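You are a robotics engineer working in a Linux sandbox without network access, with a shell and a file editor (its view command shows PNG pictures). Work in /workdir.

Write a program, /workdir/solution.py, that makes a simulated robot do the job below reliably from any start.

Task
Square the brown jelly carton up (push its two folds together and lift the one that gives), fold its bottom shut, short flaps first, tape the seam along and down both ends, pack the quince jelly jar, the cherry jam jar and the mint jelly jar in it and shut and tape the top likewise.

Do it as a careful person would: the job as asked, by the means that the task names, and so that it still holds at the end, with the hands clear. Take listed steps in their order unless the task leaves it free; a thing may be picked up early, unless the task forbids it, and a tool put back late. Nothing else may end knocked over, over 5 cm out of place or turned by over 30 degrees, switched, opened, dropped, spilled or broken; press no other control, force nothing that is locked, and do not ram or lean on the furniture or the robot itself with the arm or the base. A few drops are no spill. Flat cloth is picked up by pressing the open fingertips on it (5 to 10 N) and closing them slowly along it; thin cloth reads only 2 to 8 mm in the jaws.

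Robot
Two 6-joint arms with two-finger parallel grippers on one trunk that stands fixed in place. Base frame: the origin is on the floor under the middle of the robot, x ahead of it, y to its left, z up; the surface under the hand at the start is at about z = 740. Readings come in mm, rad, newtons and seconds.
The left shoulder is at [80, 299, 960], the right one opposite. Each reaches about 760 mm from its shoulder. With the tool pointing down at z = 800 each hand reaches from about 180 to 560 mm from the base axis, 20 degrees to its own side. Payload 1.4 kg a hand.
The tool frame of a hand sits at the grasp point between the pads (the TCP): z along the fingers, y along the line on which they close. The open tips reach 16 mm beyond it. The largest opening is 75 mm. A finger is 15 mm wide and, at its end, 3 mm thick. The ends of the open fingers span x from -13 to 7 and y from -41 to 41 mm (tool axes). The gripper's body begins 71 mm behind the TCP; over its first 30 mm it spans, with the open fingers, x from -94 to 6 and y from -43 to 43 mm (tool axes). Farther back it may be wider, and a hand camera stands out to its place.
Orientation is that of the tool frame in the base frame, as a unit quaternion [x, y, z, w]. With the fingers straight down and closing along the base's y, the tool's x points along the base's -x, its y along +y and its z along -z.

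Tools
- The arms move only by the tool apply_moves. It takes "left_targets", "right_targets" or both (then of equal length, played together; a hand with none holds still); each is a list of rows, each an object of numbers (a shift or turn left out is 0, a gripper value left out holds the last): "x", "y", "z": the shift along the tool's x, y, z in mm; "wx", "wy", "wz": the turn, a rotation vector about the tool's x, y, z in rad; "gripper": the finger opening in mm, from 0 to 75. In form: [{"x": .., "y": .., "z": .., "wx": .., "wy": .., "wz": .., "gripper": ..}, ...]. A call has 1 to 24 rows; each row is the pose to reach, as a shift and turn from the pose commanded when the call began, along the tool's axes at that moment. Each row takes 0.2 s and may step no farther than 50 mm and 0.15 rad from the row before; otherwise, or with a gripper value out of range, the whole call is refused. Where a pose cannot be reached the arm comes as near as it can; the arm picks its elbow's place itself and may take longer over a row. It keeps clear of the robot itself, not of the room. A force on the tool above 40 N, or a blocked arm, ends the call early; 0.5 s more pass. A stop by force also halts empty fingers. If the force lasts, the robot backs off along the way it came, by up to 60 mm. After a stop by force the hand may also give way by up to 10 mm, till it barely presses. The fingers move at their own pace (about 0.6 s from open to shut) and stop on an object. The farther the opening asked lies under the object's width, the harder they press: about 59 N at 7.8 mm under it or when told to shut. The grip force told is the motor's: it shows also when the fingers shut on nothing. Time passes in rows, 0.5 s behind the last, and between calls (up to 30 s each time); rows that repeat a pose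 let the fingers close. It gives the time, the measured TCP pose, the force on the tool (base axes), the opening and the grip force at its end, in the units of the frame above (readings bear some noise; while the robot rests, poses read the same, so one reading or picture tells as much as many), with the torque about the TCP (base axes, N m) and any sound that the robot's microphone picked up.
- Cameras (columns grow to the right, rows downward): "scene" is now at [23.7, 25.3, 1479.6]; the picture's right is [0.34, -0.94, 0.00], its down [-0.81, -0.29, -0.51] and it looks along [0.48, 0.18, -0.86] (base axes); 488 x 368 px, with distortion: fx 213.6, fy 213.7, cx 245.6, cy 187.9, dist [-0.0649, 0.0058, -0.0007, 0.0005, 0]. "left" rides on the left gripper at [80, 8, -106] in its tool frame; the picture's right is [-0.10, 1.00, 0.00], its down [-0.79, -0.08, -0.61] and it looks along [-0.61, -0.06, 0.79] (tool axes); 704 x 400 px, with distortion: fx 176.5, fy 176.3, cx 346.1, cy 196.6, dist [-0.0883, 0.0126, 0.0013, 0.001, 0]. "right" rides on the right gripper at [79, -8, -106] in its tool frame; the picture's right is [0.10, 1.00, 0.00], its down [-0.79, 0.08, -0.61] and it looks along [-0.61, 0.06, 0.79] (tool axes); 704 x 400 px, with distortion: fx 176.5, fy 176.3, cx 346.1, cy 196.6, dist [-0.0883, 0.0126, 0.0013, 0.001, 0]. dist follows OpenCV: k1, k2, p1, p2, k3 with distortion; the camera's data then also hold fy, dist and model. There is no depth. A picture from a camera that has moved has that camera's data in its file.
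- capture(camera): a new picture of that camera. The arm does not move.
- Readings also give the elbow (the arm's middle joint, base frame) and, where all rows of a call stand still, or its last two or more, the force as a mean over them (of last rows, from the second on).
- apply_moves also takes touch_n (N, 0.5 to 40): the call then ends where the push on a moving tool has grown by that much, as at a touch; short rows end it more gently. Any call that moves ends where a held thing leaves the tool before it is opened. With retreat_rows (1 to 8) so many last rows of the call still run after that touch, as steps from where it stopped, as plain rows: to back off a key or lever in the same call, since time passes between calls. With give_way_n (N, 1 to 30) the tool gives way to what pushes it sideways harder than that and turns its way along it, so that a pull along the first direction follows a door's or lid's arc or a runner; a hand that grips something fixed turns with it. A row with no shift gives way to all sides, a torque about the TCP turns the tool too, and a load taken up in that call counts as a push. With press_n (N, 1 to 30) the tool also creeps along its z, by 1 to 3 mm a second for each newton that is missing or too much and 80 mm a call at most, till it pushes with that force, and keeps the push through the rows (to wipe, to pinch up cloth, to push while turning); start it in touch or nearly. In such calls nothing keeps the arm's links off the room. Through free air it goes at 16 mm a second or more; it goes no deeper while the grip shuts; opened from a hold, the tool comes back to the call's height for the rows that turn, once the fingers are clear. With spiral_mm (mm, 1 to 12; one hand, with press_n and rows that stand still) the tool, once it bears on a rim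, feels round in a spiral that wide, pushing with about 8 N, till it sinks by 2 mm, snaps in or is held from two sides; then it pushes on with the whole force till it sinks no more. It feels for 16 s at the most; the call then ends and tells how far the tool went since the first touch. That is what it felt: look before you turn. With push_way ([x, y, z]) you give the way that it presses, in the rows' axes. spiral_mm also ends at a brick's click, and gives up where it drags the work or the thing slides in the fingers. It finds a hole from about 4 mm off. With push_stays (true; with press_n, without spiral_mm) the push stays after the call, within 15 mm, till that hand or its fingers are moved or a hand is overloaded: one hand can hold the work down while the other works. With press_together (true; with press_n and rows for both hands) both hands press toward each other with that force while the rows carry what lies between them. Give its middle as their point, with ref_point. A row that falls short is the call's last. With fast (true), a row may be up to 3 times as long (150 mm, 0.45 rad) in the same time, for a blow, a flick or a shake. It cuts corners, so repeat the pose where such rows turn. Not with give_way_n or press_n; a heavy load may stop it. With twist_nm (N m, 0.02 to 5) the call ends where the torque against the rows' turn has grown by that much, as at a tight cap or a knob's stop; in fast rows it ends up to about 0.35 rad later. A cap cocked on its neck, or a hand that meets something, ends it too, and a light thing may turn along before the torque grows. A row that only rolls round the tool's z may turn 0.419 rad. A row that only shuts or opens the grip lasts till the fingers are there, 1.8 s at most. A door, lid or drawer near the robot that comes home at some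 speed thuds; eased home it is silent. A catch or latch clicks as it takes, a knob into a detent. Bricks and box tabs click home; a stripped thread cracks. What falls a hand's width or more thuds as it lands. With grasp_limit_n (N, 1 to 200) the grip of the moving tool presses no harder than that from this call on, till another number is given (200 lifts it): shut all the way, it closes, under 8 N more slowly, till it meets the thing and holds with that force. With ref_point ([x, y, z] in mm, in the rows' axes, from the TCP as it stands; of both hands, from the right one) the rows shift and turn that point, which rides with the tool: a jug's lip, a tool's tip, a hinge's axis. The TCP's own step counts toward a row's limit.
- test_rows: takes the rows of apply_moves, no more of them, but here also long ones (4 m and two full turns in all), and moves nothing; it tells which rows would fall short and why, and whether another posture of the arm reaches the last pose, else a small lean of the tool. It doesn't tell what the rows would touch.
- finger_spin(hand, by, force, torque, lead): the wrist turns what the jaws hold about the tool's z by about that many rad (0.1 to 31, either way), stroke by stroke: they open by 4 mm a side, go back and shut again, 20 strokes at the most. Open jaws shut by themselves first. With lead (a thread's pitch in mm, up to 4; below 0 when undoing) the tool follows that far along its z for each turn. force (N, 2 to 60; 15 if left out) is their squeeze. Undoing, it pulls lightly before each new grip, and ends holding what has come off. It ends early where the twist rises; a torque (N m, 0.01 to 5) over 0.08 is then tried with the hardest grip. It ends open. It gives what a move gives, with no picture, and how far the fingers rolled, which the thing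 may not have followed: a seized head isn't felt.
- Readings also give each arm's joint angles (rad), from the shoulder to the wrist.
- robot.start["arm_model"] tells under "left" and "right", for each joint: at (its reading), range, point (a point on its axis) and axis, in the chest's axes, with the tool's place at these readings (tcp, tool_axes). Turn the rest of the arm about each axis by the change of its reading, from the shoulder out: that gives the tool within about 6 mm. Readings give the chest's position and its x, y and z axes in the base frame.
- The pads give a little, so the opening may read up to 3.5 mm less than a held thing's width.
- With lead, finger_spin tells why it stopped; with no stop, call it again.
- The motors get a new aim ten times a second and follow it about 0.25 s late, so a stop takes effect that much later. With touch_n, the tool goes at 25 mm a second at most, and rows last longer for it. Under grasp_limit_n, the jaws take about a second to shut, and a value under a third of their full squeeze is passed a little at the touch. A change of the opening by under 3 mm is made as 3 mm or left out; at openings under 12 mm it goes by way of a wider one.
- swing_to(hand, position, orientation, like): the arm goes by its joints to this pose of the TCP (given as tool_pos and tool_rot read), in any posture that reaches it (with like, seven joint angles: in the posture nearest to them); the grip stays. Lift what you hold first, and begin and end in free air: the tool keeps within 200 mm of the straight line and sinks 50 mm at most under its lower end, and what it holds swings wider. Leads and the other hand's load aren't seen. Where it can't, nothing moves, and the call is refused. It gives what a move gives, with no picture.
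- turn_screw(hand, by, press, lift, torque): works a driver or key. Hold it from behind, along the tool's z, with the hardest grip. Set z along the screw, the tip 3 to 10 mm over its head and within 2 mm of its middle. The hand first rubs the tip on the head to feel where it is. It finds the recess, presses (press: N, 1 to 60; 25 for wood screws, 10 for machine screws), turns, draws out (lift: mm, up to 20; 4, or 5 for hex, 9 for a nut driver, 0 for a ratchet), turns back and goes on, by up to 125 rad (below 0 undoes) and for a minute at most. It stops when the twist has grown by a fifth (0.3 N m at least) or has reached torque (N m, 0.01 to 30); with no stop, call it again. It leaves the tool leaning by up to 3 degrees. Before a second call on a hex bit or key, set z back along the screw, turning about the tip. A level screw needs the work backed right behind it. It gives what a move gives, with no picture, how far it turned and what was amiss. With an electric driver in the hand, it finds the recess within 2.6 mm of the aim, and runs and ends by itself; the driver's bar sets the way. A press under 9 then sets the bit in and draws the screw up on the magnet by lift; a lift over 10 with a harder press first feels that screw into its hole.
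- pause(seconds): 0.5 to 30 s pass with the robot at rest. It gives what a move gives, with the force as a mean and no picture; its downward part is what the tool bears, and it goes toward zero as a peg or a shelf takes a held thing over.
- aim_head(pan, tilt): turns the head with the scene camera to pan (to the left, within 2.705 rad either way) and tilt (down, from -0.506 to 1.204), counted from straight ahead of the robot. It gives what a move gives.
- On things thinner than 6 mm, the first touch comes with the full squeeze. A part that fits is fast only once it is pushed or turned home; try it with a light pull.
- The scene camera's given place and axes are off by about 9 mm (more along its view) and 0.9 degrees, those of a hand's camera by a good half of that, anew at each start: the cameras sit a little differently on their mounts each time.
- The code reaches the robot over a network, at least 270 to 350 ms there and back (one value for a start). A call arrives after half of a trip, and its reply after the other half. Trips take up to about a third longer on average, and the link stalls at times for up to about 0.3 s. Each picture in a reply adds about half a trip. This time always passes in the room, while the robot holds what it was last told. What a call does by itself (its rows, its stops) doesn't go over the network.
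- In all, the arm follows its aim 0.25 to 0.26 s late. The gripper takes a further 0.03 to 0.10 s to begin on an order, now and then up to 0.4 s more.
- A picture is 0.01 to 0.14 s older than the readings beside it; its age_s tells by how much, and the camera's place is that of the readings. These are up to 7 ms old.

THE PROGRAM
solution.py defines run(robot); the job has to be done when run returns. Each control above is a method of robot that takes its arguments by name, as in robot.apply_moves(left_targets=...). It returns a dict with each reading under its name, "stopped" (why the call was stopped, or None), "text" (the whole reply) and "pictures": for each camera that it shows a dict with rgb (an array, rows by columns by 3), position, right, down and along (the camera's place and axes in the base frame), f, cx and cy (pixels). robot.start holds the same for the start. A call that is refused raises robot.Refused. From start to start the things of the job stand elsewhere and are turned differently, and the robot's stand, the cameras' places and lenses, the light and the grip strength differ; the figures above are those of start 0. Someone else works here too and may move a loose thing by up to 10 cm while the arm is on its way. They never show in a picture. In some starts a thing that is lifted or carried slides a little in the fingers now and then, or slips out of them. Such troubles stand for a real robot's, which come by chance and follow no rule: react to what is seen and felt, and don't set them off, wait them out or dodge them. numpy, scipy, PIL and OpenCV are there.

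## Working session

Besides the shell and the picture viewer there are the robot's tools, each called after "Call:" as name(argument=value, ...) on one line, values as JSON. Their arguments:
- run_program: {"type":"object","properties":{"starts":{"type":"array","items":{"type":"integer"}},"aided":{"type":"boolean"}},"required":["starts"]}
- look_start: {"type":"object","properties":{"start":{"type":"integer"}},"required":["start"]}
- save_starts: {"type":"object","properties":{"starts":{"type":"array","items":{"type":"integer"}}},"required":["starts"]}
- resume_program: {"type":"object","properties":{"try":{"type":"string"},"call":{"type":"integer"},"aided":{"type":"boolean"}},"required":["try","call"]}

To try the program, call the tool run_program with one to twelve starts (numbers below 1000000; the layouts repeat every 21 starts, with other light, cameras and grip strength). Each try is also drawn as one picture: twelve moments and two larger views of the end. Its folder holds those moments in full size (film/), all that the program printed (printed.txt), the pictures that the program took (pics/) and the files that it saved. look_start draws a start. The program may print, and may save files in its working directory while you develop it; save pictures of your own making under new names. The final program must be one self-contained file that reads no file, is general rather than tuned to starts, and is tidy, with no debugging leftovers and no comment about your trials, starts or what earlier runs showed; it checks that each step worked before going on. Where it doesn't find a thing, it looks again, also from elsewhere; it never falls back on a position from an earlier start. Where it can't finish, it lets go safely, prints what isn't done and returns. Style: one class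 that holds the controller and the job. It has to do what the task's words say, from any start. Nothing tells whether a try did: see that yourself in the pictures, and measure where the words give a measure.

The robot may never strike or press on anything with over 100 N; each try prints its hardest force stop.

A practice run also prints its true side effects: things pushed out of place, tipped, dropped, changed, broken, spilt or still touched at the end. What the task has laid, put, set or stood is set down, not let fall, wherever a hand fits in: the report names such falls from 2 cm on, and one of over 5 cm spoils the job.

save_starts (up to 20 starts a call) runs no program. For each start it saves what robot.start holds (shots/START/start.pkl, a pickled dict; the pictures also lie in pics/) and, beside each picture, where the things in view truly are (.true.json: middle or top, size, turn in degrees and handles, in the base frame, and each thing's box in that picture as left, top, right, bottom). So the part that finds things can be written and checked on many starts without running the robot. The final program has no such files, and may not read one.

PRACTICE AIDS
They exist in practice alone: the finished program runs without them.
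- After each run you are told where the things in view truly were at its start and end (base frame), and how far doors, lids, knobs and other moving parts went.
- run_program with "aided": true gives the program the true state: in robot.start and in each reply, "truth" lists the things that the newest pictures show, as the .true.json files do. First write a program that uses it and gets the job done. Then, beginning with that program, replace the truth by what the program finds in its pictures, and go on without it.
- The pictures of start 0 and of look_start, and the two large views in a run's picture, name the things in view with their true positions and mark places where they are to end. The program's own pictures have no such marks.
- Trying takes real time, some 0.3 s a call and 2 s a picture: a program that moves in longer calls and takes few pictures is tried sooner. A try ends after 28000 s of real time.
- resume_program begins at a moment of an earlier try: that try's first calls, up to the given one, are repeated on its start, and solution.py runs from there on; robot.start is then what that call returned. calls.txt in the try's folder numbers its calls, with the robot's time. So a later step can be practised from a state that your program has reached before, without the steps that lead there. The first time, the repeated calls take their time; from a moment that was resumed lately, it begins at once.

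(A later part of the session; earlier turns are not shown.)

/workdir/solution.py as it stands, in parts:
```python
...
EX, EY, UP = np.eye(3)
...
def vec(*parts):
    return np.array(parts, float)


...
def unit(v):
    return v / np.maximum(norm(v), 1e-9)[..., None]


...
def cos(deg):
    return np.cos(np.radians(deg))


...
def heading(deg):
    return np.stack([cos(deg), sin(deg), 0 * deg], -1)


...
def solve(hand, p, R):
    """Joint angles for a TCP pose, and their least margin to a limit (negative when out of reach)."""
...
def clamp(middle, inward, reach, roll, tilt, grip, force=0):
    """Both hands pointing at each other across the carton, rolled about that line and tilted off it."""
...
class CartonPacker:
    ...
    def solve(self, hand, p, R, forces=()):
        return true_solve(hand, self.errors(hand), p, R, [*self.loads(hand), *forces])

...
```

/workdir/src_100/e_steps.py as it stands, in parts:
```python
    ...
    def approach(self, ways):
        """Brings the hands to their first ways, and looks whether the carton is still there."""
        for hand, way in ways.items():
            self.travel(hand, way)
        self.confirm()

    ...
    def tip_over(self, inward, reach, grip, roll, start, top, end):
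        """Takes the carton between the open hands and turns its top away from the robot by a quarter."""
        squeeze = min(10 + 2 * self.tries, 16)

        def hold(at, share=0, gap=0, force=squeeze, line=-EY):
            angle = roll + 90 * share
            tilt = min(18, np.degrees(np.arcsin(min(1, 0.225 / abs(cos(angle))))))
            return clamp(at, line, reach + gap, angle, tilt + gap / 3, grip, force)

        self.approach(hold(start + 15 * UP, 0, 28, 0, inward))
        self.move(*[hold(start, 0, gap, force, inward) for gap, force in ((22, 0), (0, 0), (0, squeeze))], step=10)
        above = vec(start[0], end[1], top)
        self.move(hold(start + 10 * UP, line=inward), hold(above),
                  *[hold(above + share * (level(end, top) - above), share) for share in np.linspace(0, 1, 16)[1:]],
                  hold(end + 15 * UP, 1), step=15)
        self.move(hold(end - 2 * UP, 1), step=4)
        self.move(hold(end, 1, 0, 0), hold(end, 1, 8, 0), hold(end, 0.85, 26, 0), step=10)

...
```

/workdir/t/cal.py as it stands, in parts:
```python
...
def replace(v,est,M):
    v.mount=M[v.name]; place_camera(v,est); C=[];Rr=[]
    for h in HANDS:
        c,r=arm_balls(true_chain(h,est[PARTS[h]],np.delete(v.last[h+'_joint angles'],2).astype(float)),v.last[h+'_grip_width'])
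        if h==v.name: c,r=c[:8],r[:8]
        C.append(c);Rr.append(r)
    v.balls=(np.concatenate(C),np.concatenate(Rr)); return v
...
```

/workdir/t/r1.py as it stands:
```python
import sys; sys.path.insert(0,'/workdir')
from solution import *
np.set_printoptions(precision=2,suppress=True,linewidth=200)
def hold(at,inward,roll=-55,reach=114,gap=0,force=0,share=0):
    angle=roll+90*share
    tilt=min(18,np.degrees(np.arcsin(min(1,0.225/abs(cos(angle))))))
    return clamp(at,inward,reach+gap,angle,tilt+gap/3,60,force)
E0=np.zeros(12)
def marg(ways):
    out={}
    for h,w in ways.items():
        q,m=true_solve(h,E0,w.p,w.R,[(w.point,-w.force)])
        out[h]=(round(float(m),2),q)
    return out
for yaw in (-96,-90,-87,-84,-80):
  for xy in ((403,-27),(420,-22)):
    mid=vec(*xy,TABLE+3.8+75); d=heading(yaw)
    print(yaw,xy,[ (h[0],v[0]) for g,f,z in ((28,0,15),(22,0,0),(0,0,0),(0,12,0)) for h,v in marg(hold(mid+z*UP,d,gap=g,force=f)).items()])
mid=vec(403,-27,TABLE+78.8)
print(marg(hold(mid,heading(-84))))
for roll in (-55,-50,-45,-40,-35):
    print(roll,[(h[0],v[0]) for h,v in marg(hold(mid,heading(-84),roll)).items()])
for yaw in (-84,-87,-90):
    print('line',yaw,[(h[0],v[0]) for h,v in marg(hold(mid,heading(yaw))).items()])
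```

```bash
cd /workdir && cp -r src src_100b && python3 - <<'E'
p='/workdir/src/e_steps.py'; s=open(p).read()
a="""        self.approach(hold(start + 15 * UP, 0, 28, 0, inward))
"""
b="""        def in_reach(line):
            return all(self.solve(hand, way.p, way.R)[1] > -0.08 for hand, way in hold(start, line=line).items())

        inward = next(filter(in_reach, (inward, unit(inward - EY))), -EY)     # the wrists can't follow every skew
        self.approach(hold(start + 15 * UP, 0, 28, 0, inward))
"""
assert s.count(a)==1; open(p,'w').write(s.replace(a,b))
E
./build.sh final; diff tmp/final_100.py solution.py
cat >> t/r1.py <<'E'
print('other two')
def hold2(at,inward,reach,grip,roll):
    tilt=min(18,np.degrees(np.arcsin(min(1,0.225/abs(cos(roll))))))
    return clamp(at,inward,reach,roll,tilt,grip,10)
for dy in (-6,0,6):
    print(dy,[(h[0],v[0]) for h,v in marg(hold2(vec(400,0,866),heading(-90+dy),80,40,-50)).items()],[(h[0],v[0]) for h,v in marg(hold2(vec(406,0,853),heading(-90+dy),80,40,-42)).items()])
E
python3 t/r1.py | tail -4
for b in 090 094 100; do for d in runs/${b}_start*; do stat -c '%y %n' $d/calls.txt | cut -c12-19,36-; done | sort | tr '\n' ' '; echo; done; stat -c '%y' tmp/final_100.py src_100; nproc; uptime
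(timeout 100 python3 t/dryall.py 6 | tail -3)
```

```text
2201 solution.py
1720a1721,1724
>         def in_reach(line):
>             return all(self.solve(hand, way.p, way.R)[1] > -0.08 for hand, way in hold(start, line=line).items())
> 
>         inward = next(filter(in_reach, (inward, unit(inward - EY))), -EY)     # the wrists can't follow every skew
other two
-6 [('l', 0.33), ('r', 0.25)] [('l', 0.31), ('r', 0.37)]
0 [('l', 0.4), ('r', 0.4)] [('l', 0.43), ('r', 0.43)]
6 [('l', 0.25), ('r', 0.33)] [('l', 0.37), ('r', 0.31)]
00:00:00 runs/090_start171/calls.txt 00:00:00 runs/090_start172/calls.txt 00:00:00 runs/090_start173/calls.txt 00:00:00 runs/090_start174/calls.txt 00:00:00 runs/090_start175/calls.txt 00:00:00 runs/090_start176/calls.txt 00:00:00 runs/090_start177/calls.txt 00:00:00 runs/090_start178/calls.txt 00:00:00 runs/090_start179/calls.txt 00:00:00 runs/090_start180/calls.txt 00:00:00 runs/090_start181/calls.txt 00:00:00 runs/090_start182/calls.txt 
00:00:00 runs/094_start183/calls.txt 00:00:00 runs/094_start184/calls.txt 00:00:00 runs/094_start185/calls.txt 00:00:00 runs/094_start186/calls.txt 00:00:00 runs/094_start187/calls.txt 00:00:00 runs/094_start188/calls.txt 00:00:00 runs/094_start189/calls.txt 00:00:00 runs/094_start190/calls.txt 00:00:00 runs/094_start191/calls.txt 00:00:00 runs/094_start192/calls.txt 00:00:00 runs/094_start193/calls.txt 00:00:00 runs/094_start194/calls.txt 
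00:00:00 runs/100_start195/calls.txt 00:00:00 runs/100_start196/calls.txt 00:00:00 runs/100_start197/calls.txt 00:00:00 runs/100_start198/calls.txt 00:00:00 runs/100_start199/calls.txt 00:00:00 runs/100_start200/calls.txt 00:00:00 runs/100_start201/calls.txt 00:00:00 runs/100_start202/calls.txt 00:00:00 runs/100_start203/calls.txt 00:00:00 runs/100_start204/calls.txt 00:00:00 runs/100_start205/calls.txt 00:00:00 runs/100_start206/calls.txt 
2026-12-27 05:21:21.879981351 +0000
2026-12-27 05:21:21.876976871 +0000
2
 06:20:41 up 22:20,  0 users,  load average: 0.10, 0.14, 0.15
#### 6 [ 459.5  -47.4 -104. ] {'quince': [517.0, 249.0], 'cherry': [635.0, -6.0], 'mint': [336.0, -267.0]} [539.0, -406.0, 769.0] 10.0
stand (array([ 460., -520.,  769.]), np.float64(30.0))
 time 780
```

Call:
run_program(starts=[202,207,208,209,210,211,212,213,214,215,216], aided=false)

```text
start 202: the program ran to its end; ended at 1124 s after 568 calls; force stops 0; side effects: none; picture: runs/101_start202/film.png
truly, at the start (base frame, mm): quince jelly jar middle [332.0, 233.0, 776.0], turned 123.0 degrees; brown jelly carton inside top [474.0, 192.0, 818.0], turned -126.0 degrees; cherry jam jar middle [479.0, 371.0, 776.0], turned 115.0 degrees; mint jelly jar middle [362.0, -189.0, 776.0], turned -76.0 degrees; brown jelly carton back bottom flap middle [350.0, 97.0, 751.0], turned to 0.0 degrees (shut 90.0, open 0.0); brown jelly carton back wall middle [421.0, 44.0, 751.0], turned to 178.0 degrees (shut 90.0, open 0.0); brown jelly carton front bottom flap middle [438.0, 218.0, 742.0], turned to 0.0 degrees (shut 90.0, open 0.0); brown jelly carton left bottom flap middle [462.0, 244.0, 748.0], turned to 0.0 degrees (shut 90.0, open 0.0); brown jelly carton back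 top flap middle [493.0, -8.0, 751.0], turned to 0.0 degrees (shut 90.0, open 0.0); brown jelly carton left wall middle [531.0, 194.0, 748.0], turned to 2.0 degrees (shut 90.0, open 0.0); brown jelly carton left top flap middle [599.0, 143.0, 748.0], turned to 0.0 degrees (shut 90.0, open 0.0)
truly, at the end (base frame, mm): brown jelly carton middle [402.0, -71.0, 792.0], turned 150.0 degrees; blue tape gun middle [588.0, -304.0, 769.0], turned 9.0 degrees; brown jelly carton right wall middle [341.0, 53.0, 792.0], turned to 87.4 degrees (shut 90.0, open 0.0); brown jelly carton right top flap middle [374.0, 35.0, 839.0], turned to 90.0 degrees (shut 90.0, open 0.0); brown jelly carton front top flap middle [421.0, -38.0, 843.0], turned to 90.2 degrees (shut 90.0, open 0.0)
truly, parts that move: brown jelly carton back bottom flap turns from 90 (shut) to 0 (open) degrees: 0 at the start, 0 to 90.4 on the way, 90 at the end; brown jelly carton back wall turns from 90 (shut) to 0 (open) degrees: 178 at the start, 45 to 178 on the way, 92.6 at the end; brown jelly carton front bottom flap turns from 90 (shut) to 0 (open) degrees: 0 at the start, 0 to 90.4 on the way, 90 at the end; brown jelly carton left bottom flap turns from 90 (shut) to 0 (open) degrees: 0 at the start, 0 to 156.9 on the way, 90.5 at the end; brown jelly carton back top flap turns from 90 (shut) to 0 (open) degrees: 0 at the start, -0.9 to 90.3 on the way, 90.3 at the end; brown jelly carton left wall turns from 90 (shut) to 0 (open) degrees: 2 at the start, 2 to 135 on the way, 87.4 at the end; brown jelly carton left top flap turns from 90 (shut) to 0 (open) degrees: 0 at the start, 0 to 159.1 on the way, 95 at the end; brown jelly carton front top flap turns from 90 (shut) to 0 (open) degrees: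 0 at the start, -4.3 to 90.4 on the way, 90.2 at the end

start 207: the program ran to its end; ended at 1171 s after 600 calls; force stops 0; side effects: none; picture: runs/101_start207/film.png
truly, at the start (base frame, mm): brown jelly carton middle [450.0, -38.0, 742.0], turned -75.0 degrees; quince jelly jar middle [640.0, 177.0, 776.0], turned -172.0 degrees; brown jelly carton inside top [407.0, -49.0, 818.0], turned -75.0 degrees; cherry jam jar middle [465.0, 223.0, 776.0], turned 2.0 degrees; mint jelly jar middle [316.0, -172.0, 776.0], turned 143.0 degrees; brown jelly carton left bottom flap middle [359.0, -25.0, 748.0], turned to 0.0 degrees (shut 90.0, open 0.0); brown jelly carton front bottom flap middle [364.0, -60.0, 742.0], turned to 0.0 degrees (shut 90.0, open 0.0); brown jelly carton back bottom flap middle [402.0, -205.0, 751.0], turned to 0.0 degrees (shut 90.0, open 0.0); brown jelly carton left wall middle [441.0, -4.0, 748.0], turned to 2.0 degrees (shut 90.0, open 0.0); brown jelly carton back wall middle [488.0, -183.0, 751.0], turned to 178.0 degrees (shut 90.0, open 0.0); brown jelly carton left top flap middle [524.0, 17.0, 748.0], turned to 0.0 degrees (shut 90.0, open 0.0); brown jelly carton back top flap middle [574.0, -161.0, 751.0], turned to 0.0 degrees (shut 90.0, open 0.0)
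truly, at the end (base frame, mm): brown jelly carton middle [414.0, -62.0, 792.0], turned 150.0 degrees; blue tape gun middle [536.0, -508.0, 769.0], turned 10.0 degrees; brown jelly carton right wall middle [354.0, 62.0, 792.0], turned to 87.4 degrees (shut 90.0, open 0.0); brown jelly carton right top flap middle [388.0, 44.0, 839.0], turned to 90.0 degrees (shut 90.0, open 0.0)
truly, parts that move: brown jelly carton left bottom flap turns from 90 (shut) to 0 (open) degrees: 0 at the start, 0 to 155.5 on the way, 89.8 at the end; brown jelly carton front bottom flap turns from 90 (shut) to 0 (open) degrees: 0 at the start, 0 to 90.4 on the way, 90 at the end; brown jelly carton back bottom flap turns from 90 (shut) to 0 (open) degrees: 0 at the start, 0 to 90.4 on the way, 90 at the end; brown jelly carton left wall turns from 90 (shut) to 0 (open) degrees: 2 at the start, 2 to 135 on the way, 87.4 at the end; brown jelly carton back wall turns from 90 (shut) to 0 (open) degrees: 178 at the start, 45 to 178 on the way, 92.6 at the end; brown jelly carton left top flap turns from 90 (shut) to 0 (open) degrees: 0 at the start, 0 to 159.5 on the way, 95.3 at the end; brown jelly carton back top flap turns from 90 (shut) to 0 (open) degrees: 0 at the start, -1.3 to 90.3 on the way, 90.3 at the end; brown jelly carton front top flap turns from 90 (shut) to 0 (open) degrees: 0 at the start, -3.4 to 90.4 on the way, 90.2 at the end

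start 208: the program ran to its end; ended at 1144 s after 557 calls; force stops 0; side effects: none; picture: runs/101_start208/film.png
truly, at the start (base frame, mm): quince jelly jar middle [526.0, 181.0, 776.0], turned 167.0 degrees; brown jelly carton inside top [506.0, -40.0, 818.0], turned -117.0 degrees; cherry jam jar middle [671.0, 142.0, 776.0], turned 76.0 degrees; mint jelly jar middle [293.0, -161.0, 776.0], turned -175.0 degrees; brown jelly carton back bottom flap middle [399.0, -154.0, 751.0], turned to 0.0 degrees (shut 90.0, open 0.0); brown jelly carton right bottom flap middle [386.0, -187.0, 744.0], turned to -0.0 degrees (shut 90.0, open 0.0); brown jelly carton back wall middle [478.0, -194.0, 751.0], turned to 178.0 degrees (shut 90.0, open 0.0); brown jelly carton front bottom flap middle [467.0, -20.0, 742.0], turned to 0.0 degrees (shut 90.0, open 0.0); brown jelly carton left bottom flap middle [486.0, 9.0, 748.0], turned to 0.0 degrees (shut 90.0, open 0.0); brown jelly carton left wall middle [562.0, -29.0, 748.0], turned to 2.0 degrees (shut 90.0, open 0.0); brown jelly carton back top flap middle [557.0, -235.0, 751.0], turned to 0.0 degrees (shut 90.0, open 0.0); brown jelly carton left top flap middle [637.0, -68.0, 748.0], turned to 0.0 degrees (shut 90.0, open 0.0)
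truly, at the end (base frame, mm): brown jelly carton middle [406.0, -66.0, 792.0], turned 151.0 degrees; blue tape gun middle [587.0, -456.0, 769.0], turned 9.0 degrees; brown jelly carton right wall middle [344.0, 58.0, 792.0], turned to 87.4 degrees (shut 90.0, open 0.0); brown jelly carton right top flap middle [378.0, 41.0, 839.0], turned to 90.0 degrees (shut 90.0, open 0.0)
truly, parts that move: brown jelly carton back bottom flap turns from 90 (shut) to 0 (open) degrees: 0 at the start, 0 to 90.4 on the way, 90 at the end; brown jelly carton right bottom flap turns from 90 (shut) to 0 (open) degrees: -0 at the start, -0 to 156.4 on the way, 89.7 at the end; brown jelly carton back wall turns from 90 (shut) to 0 (open) degrees: 178 at the start, 45 to 178 on the way, 92.6 at the end; brown jelly carton front bottom flap turns from 90 (shut) to 0 (open) degrees: 0 at the start, 0 to 90.4 on the way, 90 at the end; brown jelly carton left bottom flap turns from 90 (shut) to 0 (open) degrees: 0 at the start, 0 to 155.7 on the way, 89.8 at the end; brown jelly carton left wall turns from 90 (shut) to 0 (open) degrees: 2 at the start, 2 to 135 on the way, 87.4 at the end; brown jelly carton back top flap turns from 90 (shut) to 0 (open) degrees: 0 at the start, -0.8 to 90.3 on the way, 90.3 at the end; brown jelly carton left top flap turns from 90 (shut) to 0 (open) degrees: 0 at the start, 0 to 159.2 on the way, 95.2 at the end

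start 209: the program ran to its end; ended at 1145 s after 584 calls; force stops 0; side effects: none; picture: runs/101_start209/film.png
truly, at the start (base frame, mm): quince jelly jar middle [413.0, 246.0, 776.0], turned 89.0 degrees; brown jelly carton inside top [442.0, 114.0, 818.0], turned -139.0 degrees; cherry jam jar middle [569.0, 252.0, 776.0], turned 93.0 degrees; mint jelly jar middle [303.0, -209.0, 776.0], turned 171.0 degrees; brown jelly carton back bottom flap middle [300.0, 48.0, 751.0], turned to 0.0 degrees (shut 90.0, open 0.0); brown jelly carton back wall middle [359.0, -18.0, 751.0], turned to 178.0 degrees (shut 90.0, open 0.0); brown jelly carton front bottom flap middle [413.0, 147.0, 742.0], turned to 0.0 degrees (shut 90.0, open 0.0); brown jelly carton left bottom flap middle [442.0, 167.0, 748.0], turned to 0.0 degrees (shut 90.0, open 0.0); brown jelly carton back top flap middle [417.0, -85.0, 751.0], turned to 0.0 degrees (shut 90.0, open 0.0); brown jelly carton left wall middle [498.0, 104.0, 748.0], turned to 2.0 degrees (shut 90.0, open 0.0); brown jelly carton left top flap middle [554.0, 40.0, 748.0], turned to 0.0 degrees (shut 90.0, open 0.0)
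truly, at the end (base frame, mm): brown jelly carton middle [399.0, -70.0, 792.0], turned 149.0 degrees; blue tape gun middle [534.0, -403.0, 769.0], turned 9.0 degrees; brown jelly carton right wall middle [340.0, 55.0, 792.0], turned to 87.4 degrees (shut 90.0, open 0.0); brown jelly carton right top flap middle [374.0, 37.0, 839.0], turned to 90.0 degrees (shut 90.0, open 0.0); brown jelly carton front top flap middle [419.0, -37.0, 843.0], turned to 90.2 degrees (shut 90.0, open 0.0)
truly, parts that move: brown jelly carton back bottom flap turns from 90 (shut) to 0 (open) degrees: 0 at the start, 0 to 90.4 on the way, 90 at the end; brown jelly carton back wall turns from 90 (shut) to 0 (open) degrees: 178 at the start, 45 to 178 on the way, 92.6 at the end; brown jelly carton front bottom flap turns from 90 (shut) to 0 (open) degrees: 0 at the start, 0 to 90.4 on the way, 90 at the end; brown jelly carton left bottom flap turns from 90 (shut) to 0 (open) degrees: 0 at the start, 0 to 155.1 on the way, 89.7 at the end; brown jelly carton back top flap turns from 90 (shut) to 0 (open) degrees: 0 at the start, -0.9 to 90.3 on the way, 90.3 at the end; brown jelly carton left wall turns from 90 (shut) to 0 (open) degrees: 2 at the start, 2 to 135 on the way, 87.4 at the end; brown jelly carton left top flap turns from 90 (shut) to 0 (open) degrees: 0 at the start, 0 to 159 on the way, 95 at the end; brown jelly carton front top flap turns from 90 (shut) to 0 (open) degrees: 0 at the start, -4.1 to 90.4 on the way, 90.2 at the end

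start 210: the program ran to its end; ended at 1125 s after 562 calls; force stops 0; side effects: none; picture: runs/101_start210/film.png
truly, at the start (base frame, mm): brown jelly carton middle [488.0, 136.0, 742.0], turned 8.0 degrees; quince jelly jar middle [372.0, 409.0, 776.0], turned 60.0 degrees; brown jelly carton inside top [494.0, 92.0, 818.0], turned 8.0 degrees; cherry jam jar middle [264.0, 201.0, 776.0], turned 71.0 degrees; mint jelly jar middle [477.0, -93.0, 776.0], turned 130.0 degrees; brown jelly carton left top flap middle [441.0, 215.0, 748.0], turned to 0.0 degrees (shut 90.0, open 0.0); brown jelly carton front top flap middle [475.0, 224.0, 742.0], turned to 0.0 degrees (shut 90.0, open 0.0); brown jelly carton left bottom flap middle [465.0, 47.0, 748.0], turned to 0.0 degrees (shut 90.0, open 0.0); brown jelly carton left wall middle [453.0, 131.0, 748.0], turned to 2.0 degrees (shut 90.0, open 0.0); brown jelly carton front bottom flap middle [500.0, 48.0, 742.0], turned to 0.0 degrees (shut 90.0, open 0.0); brown jelly carton back top flap middle [623.0, 245.0, 751.0], turned to 0.0 degrees (shut 90.0, open 0.0); brown jelly carton back wall middle [636.0, 157.0, 751.0], turned to 178.0 degrees (shut 90.0, open 0.0); blue tape gun middle [539.0, -306.0, 769.0], turned 10.0 degrees; brown jelly carton back bottom flap middle [648.0, 69.0, 751.0], turned to 0.0 degrees (shut 90.0, open 0.0)
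truly, at the end (base frame, mm): brown jelly carton middle [408.0, -60.0, 792.0], turned 151.0 degrees; blue tape gun middle [537.0, -307.0, 769.0], turned 10.0 degrees; brown jelly carton right wall middle [346.0, 63.0, 792.0], turned to 87.4 degrees (shut 90.0, open 0.0); brown jelly carton right top flap middle [380.0, 46.0, 839.0], turned to 90.0 degrees (shut 90.0, open 0.0)
truly, parts that move: brown jelly carton left top flap turns from 90 (shut) to 0 (open) degrees: 0 at the start, 0 to 159.8 on the way, 95.4 at the end; brown jelly carton front top flap turns from 90 (shut) to 0 (open) degrees: 0 at the start, -3.1 to 90.4 on the way, 90.2 at the end; brown jelly carton left bottom flap turns from 90 (shut) to 0 (open) degrees: 0 at the start, 0 to 155.2 on the way, 89.7 at the end; brown jelly carton left wall turns from 90 (shut) to 0 (open) degrees: 2 at the start, 2 to 135 on the way, 87.4 at the end; brown jelly carton front bottom flap turns from 90 (shut) to 0 (open) degrees: 0 at the start, 0 to 90.4 on the way, 90 at the end; brown jelly carton back top flap turns from 90 (shut) to 0 (open) degrees: 0 at the start, -1.1 to 90.3 on the way, 90.3 at the end; brown jelly carton back wall turns from 90 (shut) to 0 (open) degrees: 178 at the start, 45 to 178 on the way, 92.6 at the end; brown jelly carton back bottom flap turns from 90 (shut) to 0 (open) degrees: 0 at the start, 0 to 90.4 on the way, 90 at the end

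start 211: the program ran to its end; ended at 1273 s after 627 calls; force stops 0; side effects: none; picture: runs/101_start211/film.png
truly, at the start (base frame, mm): brown jelly carton middle [520.0, -138.0, 742.0], turned -90.0 degrees; quince jelly jar middle [481.0, 163.0, 776.0], turned 170.0 degrees; brown jelly carton inside top [476.0, -138.0, 818.0], turned -90.0 degrees; cherry jam jar middle [571.0, 134.0, 776.0], turned -19.0 degrees; mint jelly jar middle [349.0, -183.0, 776.0], turned -81.0 degrees; brown jelly carton left bottom flap middle [435.0, -103.0, 748.0], turned to 0.0 degrees (shut 90.0, open 0.0); brown jelly carton front bottom flap middle [431.0, -138.0, 742.0], turned to 0.0 degrees (shut 90.0, open 0.0); brown jelly carton back bottom flap middle [432.0, -288.0, 751.0], turned to 0.0 degrees (shut 90.0, open 0.0); brown jelly carton left wall middle [520.0, -102.0, 748.0], turned to 2.0 degrees (shut 90.0, open 0.0); brown jelly carton back wall middle [521.0, -287.0, 751.0], turned to 178.0 degrees (shut 90.0, open 0.0); brown jelly carton left top flap middle [605.0, -102.0, 748.0], turned to 0.0 degrees (shut 90.0, open 0.0); brown jelly carton back top flap middle [610.0, -287.0, 751.0], turned to 0.0 degrees (shut 90.0, open 0.0)
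truly, at the end (base frame, mm): brown jelly carton middle [403.0, -69.0, 792.0], turned 150.0 degrees; blue tape gun middle [583.0, -556.0, 769.0], turned 7.0 degrees; brown jelly carton right wall middle [343.0, 55.0, 792.0], turned to 87.4 degrees (shut 90.0, open 0.0); brown jelly carton right top flap middle [377.0, 37.0, 839.0], turned to 89.9 degrees (shut 90.0, open 0.0); brown jelly carton front top flap middle [423.0, -36.0, 843.0], turned to 90.2 degrees (shut 90.0, open 0.0)
truly, parts that move: brown jelly carton left bottom flap turns from 90 (shut) to 0 (open) degrees: 0 at the start, 0 to 156 on the way, 90.2 at the end; brown jelly carton front bottom flap turns from 90 (shut) to 0 (open) degrees: 0 at the start, 0 to 90.4 on the way, 90 at the end; brown jelly carton back bottom flap turns from 90 (shut) to 0 (open) degrees: 0 at the start, 0 to 90.4 on the way, 90 at the end; brown jelly carton left wall turns from 90 (shut) to 0 (open) degrees: 2 at the start, 2 to 135 on the way, 87.4 at the end; brown jelly carton back wall turns from 90 (shut) to 0 (open) degrees: 178 at the start, 45 to 178 on the way, 92.6 at the end; brown jelly carton left top flap turns from 90 (shut) to 0 (open) degrees: 0 at the start, 0 to 158.8 on the way, 95 at the end; brown jelly carton back top flap turns from 90 (shut) to 0 (open) degrees: 0 at the start, -0.5 to 90.3 on the way, 90.2 at the end; brown jelly carton front top flap turns from 90 (shut) to 0 (open) degrees: 0 at the start, -4.6 to 90.4 on the way, 90.2 at the end

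start 212: the program ran to its end; ended at 926 s after 509 calls; force stops 0; side effects: none; picture: runs/101_start212/film.png
truly, at the start (base frame, mm): quince jelly jar middle [328.0, 112.0, 776.0], turned 173.0 degrees; brown jelly carton inside top [431.0, 179.0, 818.0], turned -62.0 degrees; cherry jam jar middle [430.0, 440.0, 776.0], turned 23.0 degrees; mint jelly jar middle [641.0, -50.0, 776.0], turned -101.0 degrees; brown jelly carton left bottom flap middle [379.0, 192.0, 748.0], turned to 0.0 degrees (shut 90.0, open 0.0); brown jelly carton back bottom flap middle [462.0, 26.0, 751.0], turned to 0.0 degrees (shut 90.0, open 0.0); brown jelly carton front bottom flap middle [392.0, 159.0, 742.0], turned to 0.0 degrees (shut 90.0, open 0.0); brown jelly carton left wall middle [455.0, 231.0, 748.0], turned to 2.0 degrees (shut 90.0, open 0.0); brown jelly carton left top flap middle [530.0, 270.0, 748.0], turned to 0.0 degrees (shut 90.0, open 0.0); brown jelly carton back wall middle [540.0, 67.0, 751.0], turned to 178.0 degrees (shut 90.0, open 0.0); brown jelly carton front top flap middle [550.0, 241.0, 742.0], turned to 0.0 degrees (shut 90.0, open 0.0); brown jelly carton back top flap middle [619.0, 108.0, 751.0], turned to 0.0 degrees (shut 90.0, open 0.0)
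truly, at the end (base frame, mm): quince jelly jar middle [244.0, 526.0, 776.0], turned -101.0 degrees; brown jelly carton inside top [400.0, 46.0, 818.0], turned -88.0 degrees; cherry jam jar middle [342.0, 565.0, 776.0], turned 46.0 degrees; mint jelly jar middle [299.0, 659.0, 776.0], turned -33.0 degrees; brown jelly carton right bottom flap middle [366.0, -140.0, 744.0], turned to 0.1 degrees (shut 90.0, open 0.0); brown jelly carton back bottom flap middle [361.0, -105.0, 751.0], turned to 0.3 degrees (shut 90.0, open 0.0); brown jelly carton back wall middle [449.0, -103.0, 751.0], turned to 178.0 degrees (shut 90.0, open 0.0); brown jelly carton left bottom flap middle [359.0, 80.0, 748.0], turned to 0.2 degrees (shut 90.0, open 0.0)
truly, parts that move: brown jelly carton left bottom flap turns from 90 (shut) to 0 (open) degrees: 0 at the start, 0 to 0.3 on the way, 0.2 at the end; brown jelly carton back bottom flap turns from 90 (shut) to 0 (open) degrees: 0 at the start, 0 to 0.3 on the way, 0.3 at the end; brown jelly carton front bottom flap turns from 90 (shut) to 0 (open) degrees: 0 at the start, 0 to 0.1 on the way, 0 at the end; brown jelly carton left wall turns from 90 (shut) to 0 (open) degrees: 2 at the start, 2 to 2 on the way, 2 at the end; brown jelly carton left top flap turns from 90 (shut) to 0 (open) degrees: 0 at the start, 0 to 0.2 on the way, 0.2 at the end; brown jelly carton back wall turns from 90 (shut) to 0 (open) degrees: 178 at the start, 178 to 178 on the way, 178 at the end; brown jelly carton front top flap turns from 90 (shut) to 0 (open) degrees: 0 at the start, 0 to 0.1 on the way, 0.1 at the end; brown jelly carton back top flap turns from 90 (shut) to 0 (open) degrees: 0 at the start, 0 to 0.6 on the way, 0.4 at the end
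Not done: square the carton up (the carton stays flat); turn it bottom up; fold the bottom's short flaps; shut and tape the bottom; turn the carton upright; pack the quince jar; pack the cherry jar; pack the mint jar; fold the top's short flaps; shut and tape the top

start 213: the program ran to its end; ended at 1206 s after 641 calls; force stops 0; side effects: none; picture: runs/101_start213/film.png
truly, at the start (base frame, mm): quince jelly jar middle [329.0, -117.0, 776.0], turned -61.0 degrees; brown jelly carton inside top [461.0, -137.0, 818.0], turned -83.0 degrees; cherry jam jar middle [556.0, 61.0, 776.0], turned -54.0 degrees; mint jelly jar middle [435.0, -468.0, 776.0], turned -85.0 degrees; brown jelly carton back bottom flap middle [436.0, -292.0, 751.0], turned to 0.0 degrees (shut 90.0, open 0.0); brown jelly carton front bottom flap middle [417.0, -143.0, 742.0], turned to 0.0 degrees (shut 90.0, open 0.0); brown jelly carton left bottom flap middle [416.0, -108.0, 748.0], turned to 0.0 degrees (shut 90.0, open 0.0); brown jelly carton back wall middle [524.0, -280.0, 751.0], turned to 178.0 degrees (shut 90.0, open 0.0); brown jelly carton left wall middle [501.0, -97.0, 748.0], turned to 2.0 degrees (shut 90.0, open 0.0); brown jelly carton back top flap middle [612.0, -269.0, 751.0], turned to 0.0 degrees (shut 90.0, open 0.0); brown jelly carton left top flap middle [585.0, -86.0, 748.0], turned to 0.0 degrees (shut 90.0, open 0.0)
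truly, at the end (base frame, mm): brown jelly carton middle [408.0, -63.0, 792.0], turned 151.0 degrees; blue tape gun middle [540.0, -609.0, 769.0], turned 11.0 degrees; brown jelly carton right wall middle [344.0, 59.0, 792.0], turned to 87.4 degrees (shut 90.0, open 0.0); brown jelly carton right top flap middle [378.0, 42.0, 839.0], turned to 90.0 degrees (shut 90.0, open 0.0); brown jelly carton front top flap middle [426.0, -30.0, 843.0], turned to 90.3 degrees (shut 90.0, open 0.0)
truly, parts that move: brown jelly carton back bottom flap turns from 90 (shut) to 0 (open) degrees: 0 at the start, -1.5 to 90.4 on the way, 90 at the end; brown jelly carton front bottom flap turns from 90 (shut) to 0 (open) degrees: 0 at the start, -1.5 to 90.4 on the way, 90 at the end; brown jelly carton left bottom flap turns from 90 (shut) to 0 (open) degrees: 0 at the start, 0 to 155.7 on the way, 89.9 at the end; brown jelly carton back wall turns from 90 (shut) to 0 (open) degrees: 178 at the start, 45 to 178 on the way, 92.6 at the end; brown jelly carton left wall turns from 90 (shut) to 0 (open) degrees: 2 at the start, 2 to 135 on the way, 87.4 at the end; brown jelly carton back top flap turns from 90 (shut) to 0 (open) degrees: 0 at the start, -0.6 to 90.3 on the way, 90.3 at the end; brown jelly carton left top flap turns from 90 (shut) to 0 (open) degrees: 0 at the start, 0 to 160 on the way, 95.5 at the end; brown jelly carton front top flap turns from 90 (shut) to 0 (open) degrees: 0 at the start, -5.1 to 90.4 on the way, 90.3 at the end

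start 214: the program ran to its end; ended at 1118 s after 551 calls; force stops 0; side effects: none; picture: runs/101_start214/film.png
truly, at the start (base frame, mm): quince jelly jar middle [346.0, 211.0, 776.0], turned 163.0 degrees; brown jelly carton inside top [494.0, 168.0, 818.0], turned -124.0 degrees; cherry jam jar middle [486.0, 344.0, 776.0], turned 60.0 degrees; mint jelly jar middle [514.0, -170.0, 776.0], turned -66.0 degrees; brown jelly carton front bottom flap middle [457.0, 193.0, 742.0], turned to 0.0 degrees (shut 90.0, open 0.0); brown jelly carton left bottom flap middle [480.0, 219.0, 748.0], turned to 0.0 degrees (shut 90.0, open 0.0); brown jelly carton back bottom flap middle [373.0, 69.0, 751.0], turned to 0.0 degrees (shut 90.0, open 0.0); brown jelly carton back wall middle [446.0, 19.0, 751.0], turned to 178.0 degrees (shut 90.0, open 0.0); brown jelly carton left wall middle [550.0, 172.0, 748.0], turned to 2.0 degrees (shut 90.0, open 0.0); brown jelly carton back top flap middle [520.0, -31.0, 751.0], turned to 0.0 degrees (shut 90.0, open 0.0); brown jelly carton left top flap middle [621.0, 124.0, 748.0], turned to 0.0 degrees (shut 90.0, open 0.0)
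truly, at the end (base frame, mm): brown jelly carton middle [409.0, -68.0, 792.0], turned 150.0 degrees; blue tape gun middle [587.0, -307.0, 769.0], turned 9.0 degrees; brown jelly carton right wall middle [347.0, 56.0, 792.0], turned to 87.4 degrees (shut 90.0, open 0.0); brown jelly carton right top flap middle [381.0, 39.0, 839.0], turned to 90.0 degrees (shut 90.0, open 0.0)
truly, parts that move: brown jelly carton front bottom flap turns from 90 (shut) to 0 (open) degrees: 0 at the start, 0 to 90.4 on the way, 90 at the end; brown jelly carton left bottom flap turns from 90 (shut) to 0 (open) degrees: 0 at the start, 0 to 152.7 on the way, 89.7 at the end; brown jelly carton back bottom flap turns from 90 (shut) to 0 (open) degrees: 0 at the start, 0 to 90.4 on the way, 90 at the end; brown jelly carton back wall turns from 90 (shut) to 0 (open) degrees: 178 at the start, 45 to 178 on the way, 92.6 at the end; brown jelly carton left wall turns from 90 (shut) to 0 (open) degrees: 2 at the start, 2 to 135 on the way, 87.4 at the end; brown jelly carton back top flap turns from 90 (shut) to 0 (open) degrees: 0 at the start, -1.3 to 90.3 on the way, 90.3 at the end; brown jelly carton left top flap turns from 90 (shut) to 0 (open) degrees: 0 at the start, 0 to 158.4 on the way, 94.7 at the end; brown jelly carton front top flap turns from 90 (shut) to 0 (open) degrees: 0 at the start, -4.3 to 90.4 on the way, 90.3 at the end

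start 215: the program ran to its end; ended at 1138 s after 553 calls; force stops 0; side effects: none; picture: runs/101_start215/film.png
truly, at the start (base frame, mm): quince jelly jar middle [434.0, 376.0, 776.0], turned 106.0 degrees; brown jelly carton inside top [440.0, 136.0, 818.0], turned -110.0 degrees; cherry jam jar middle [568.0, 309.0, 776.0], turned 116.0 degrees; mint jelly jar middle [321.0, -145.0, 776.0], turned 28.0 degrees; brown jelly carton back bottom flap middle [346.0, 11.0, 751.0], turned to 0.0 degrees (shut 90.0, open 0.0); brown jelly carton left bottom flap middle [414.0, 183.0, 748.0], turned to 0.0 degrees (shut 90.0, open 0.0); brown jelly carton front bottom flap middle [398.0, 152.0, 742.0], turned to 0.0 degrees (shut 90.0, open 0.0); brown jelly carton back wall middle [429.0, -20.0, 751.0], turned to 178.0 degrees (shut 90.0, open 0.0); brown jelly carton left wall middle [494.0, 154.0, 748.0], turned to 2.0 degrees (shut 90.0, open 0.0); brown jelly carton back top flap middle [512.0, -51.0, 751.0], turned to 0.0 degrees (shut 90.0, open 0.0); brown jelly carton left top flap middle [573.0, 124.0, 748.0], turned to 0.0 degrees (shut 90.0, open 0.0)
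truly, at the end (base frame, mm): brown jelly carton middle [414.0, -66.0, 792.0], turned 150.0 degrees; blue tape gun middle [539.0, -356.0, 769.0], turned 10.0 degrees; brown jelly carton right wall middle [352.0, 58.0, 792.0], turned to 87.4 degrees (shut 90.0, open 0.0); brown jelly carton right top flap middle [386.0, 40.0, 839.0], turned to 90.0 degrees (shut 90.0, open 0.0)
truly, parts that move: brown jelly carton back bottom flap turns from 90 (shut) to 0 (open) degrees: 0 at the start, 0 to 90.4 on the way, 90 at the end; brown jelly carton left bottom flap turns from 90 (shut) to 0 (open) degrees: 0 at the start, 0 to 156.5 on the way, 90.3 at the end; brown jelly carton front bottom flap turns from 90 (shut) to 0 (open) degrees: 0 at the start, 0 to 90.4 on the way, 90 at the end; brown jelly carton back wall turns from 90 (shut) to 0 (open) degrees: 178 at the start, 45 to 178 on the way, 92.6 at the end; brown jelly carton left wall turns from 90 (shut) to 0 (open) degrees: 2 at the start, 2 to 135 on the way, 87.4 at the end; brown jelly carton back top flap turns from 90 (shut) to 0 (open) degrees: 0 at the start, -1 to 90.3 on the way, 90.3 at the end; brown jelly carton left top flap turns from 90 (shut) to 0 (open) degrees: 0 at the start, 0 to 159.6 on the way, 95.4 at the end; brown jelly carton front top flap turns from 90 (shut) to 0 (open) degrees: 0 at the start, -4.1 to 90.4 on the way, 90.3 at the end

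start 216: the program ran to its end; ended at 1205 s after 619 calls; force stops 0; side effects: none; picture: runs/101_start216/film.png
truly, at the start (base frame, mm): quince jelly jar middle [517.0, 249.0, 776.0], turned 7.0 degrees; brown jelly carton inside top [435.0, 36.0, 818.0], turned -104.0 degrees; cherry jam jar middle [635.0, -6.0, 776.0], turned -33.0 degrees; mint jelly jar middle [336.0, -267.0, 776.0], turned -78.0 degrees; brown jelly carton back bottom flap middle [356.0, -99.0, 751.0], turned to 0.0 degrees (shut 90.0, open 0.0); brown jelly carton left bottom flap middle [404.0, 80.0, 748.0], turned to 0.0 degrees (shut 90.0, open 0.0); brown jelly carton back wall middle [442.0, -121.0, 751.0], turned to 178.0 degrees (shut 90.0, open 0.0); brown jelly carton front bottom flap middle [392.0, 46.0, 742.0], turned to 0.0 degrees (shut 90.0, open 0.0); brown jelly carton left wall middle [487.0, 59.0, 748.0], turned to 2.0 degrees (shut 90.0, open 0.0); brown jelly carton back top flap middle [528.0, -142.0, 751.0], turned to 0.0 degrees (shut 90.0, open 0.0); brown jelly carton left top flap middle [569.0, 38.0, 748.0], turned to 0.0 degrees (shut 90.0, open 0.0); blue tape gun middle [539.0, -406.0, 769.0], turned 10.0 degrees
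truly, at the end (base frame, mm): brown jelly carton middle [413.0, -65.0, 792.0], turned 150.0 degrees; blue tape gun middle [536.0, -406.0, 769.0], turned 10.0 degrees; brown jelly carton right wall middle [352.0, 60.0, 792.0], turned to 87.4 degrees (shut 90.0, open 0.0); brown jelly carton right top flap middle [386.0, 42.0, 839.0], turned to 90.0 degrees (shut 90.0, open 0.0)
truly, parts that move: brown jelly carton back bottom flap turns from 90 (shut) to 0 (open) degrees: 0 at the start, 0 to 90.4 on the way, 90 at the end; brown jelly carton left bottom flap turns from 90 (shut) to 0 (open) degrees: 0 at the start, 0 to 156.9 on the way, 90.2 at the end; brown jelly carton back wall turns from 90 (shut) to 0 (open) degrees: 178 at the start, 45 to 178 on the way, 92.6 at the end; brown jelly carton front bottom flap turns from 90 (shut) to 0 (open) degrees: 0 at the start, 0 to 90.4 on the way, 90 at the end; brown jelly carton left wall turns from 90 (shut) to 0 (open) degrees: 2 at the start, 2 to 135 on the way, 87.4 at the end; brown jelly carton back top flap turns from 90 (shut) to 0 (open) degrees: 0 at the start, -1.4 to 90.3 on the way, 90.3 at the end; brown jelly carton left top flap turns from 90 (shut) to 0 (open) degrees: 0 at the start, 0 to 159.4 on the way, 95.2 at the end; brown jelly carton front top flap turns from 90 (shut) to 0 (open) degrees: 0 at the start, -2.8 to 90.4 on the way, 90.2 at the end
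```

```bash
cd /workdir && cp solution.py tmp/final_101.py && cp -r src src_101 && for d in runs/101_start*; do echo $d: $(cat $d/printed.txt | tr '\n' ' ' | cut -c1-80); done; python3 t/p3.py '101_start20*' 101_start210 && cp tmp/m.png tmp/m_a.png && python3 t/p3.py '101_start21[13-6]' && cp tmp/m.png tmp/m_b.png; grep -n "def pop_open" -A48 src/e_steps.py
```

```text
runs/101_start202:
runs/101_start207:
runs/101_start208:
runs/101_start209:
runs/101_start210:
runs/101_start211:
runs/101_start212: Not done: square the carton up (the carton stays flat); turn it bottom up; fold
runs/101_start213:
runs/101_start214:
runs/101_start215:
runs/101_start216:
238:    def pop_open(self):
239-        """Pushes the two folds together, lifts the one that gives, and holds the walls square."""
240-        (left, right, u, camera), start = self.lower_folds(), self.carton[WALL_ANGLE]
241-        stop, right, rise = level(left - 8 * u, TABLE + TIP_CORNER), right - 6 * u, 0
242-
243-        def folds(angle, push=0, radius=151, out=2.5, gap=0):
244-            tip = hinged(right, -u, angle - 90, radius + gap, out - 3.5)[0] + rise * UP
245-            return {'left': fingertip(stop, edgewise(u, 50, camera), 0, push * u - 3 * UP),
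246-                    'right': fingertip(tip, edgewise(-u, 50, camera), 0, -push * u)}
247-
248-        # The right fingertip has to meet its fold within 2 mm in height, so it first feels for the table.
249-        touch = folds(start, gap=30)
250-        touch['right'] = touch['right']._replace(p=level(touch['right'].p, touch['left'].p[2]), force=-3 * UP)
251-        self.approach(raised(touch, 45))
252-        self.move(raised(touch, 10), raised(touch, 0), touch, touch, step=7)
253-        rise = self.felt('right')[2] - stop[2] + (self.tries + 1) % 3 - 1
254-        height = folds(start)['right'].p[2]
255-        self.move(folds(start, gap=30))
256-        for gap in (22, 15, *range(9, -25, -3)):
257-            self.move(folds(start, gap=gap))
258-            lag = self.felt('right', NONE) - level(self.goal['right'].p, height)
259-            if lag @ u > 5:
260-                break
261-            rise -= 0.6 * lag[2]
262-        stop, right = self.felt('left'), right + (gap + lag @ u) * u
263-        self.move(*[folds(start, push) for push in range(2, 6)], step=4)
264-        self.move(*[folds(*row) for row in POP if start < 8 or row[0] > start + 5 and row[1] < 10], step=15)
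265-        share, _, state = self.fit(self.look('scene'), 'lying', sheared(self.carton, 90))
266-        if share < 0.55 or state[WALL_ANGLE] < 70:
267-            self.move(*[folds(angle, 0, 145, 8) for angle in (65, 40, 20)], folds(10, gap=25), step=15)
268-            raise RuntimeError('the carton stays flat')
269-        self.guesses.append(('lying', sheared(state, 30)))
270-        self.expect('lying', state)
271-
272-    def square_up(self):
273-        """Opens the carton and bends its walls well past square, a fold between the jaws, as they spring back."""
274-        def fork(angle, down=0, over=0, out=0):
275-            _, along, outward = hinged(right, -u, angle - 90, 0)
276-            tip = right + 150 * along + ((3 - 12 * cos(angle / 2)) / sin(angle / 2) + out) * unit(along + u)
277-            return fingertip(tip, edgewise(-u, min(62, 90 - angle / 2), camera), 24, -down * along - over * outward)
278-
279-        def stop(back, up, slope=58):
280-            return fingertip(left - back * u + up * UP, edgewise(u, slope, camera))
281-
282-        self.take_stock()
283-        if self.carton[WALL_ANGLE] > SQUARE:
284-            return
285-        popped = self.carton[WALL_ANGLE] < AJAR
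286-        if popped:
```

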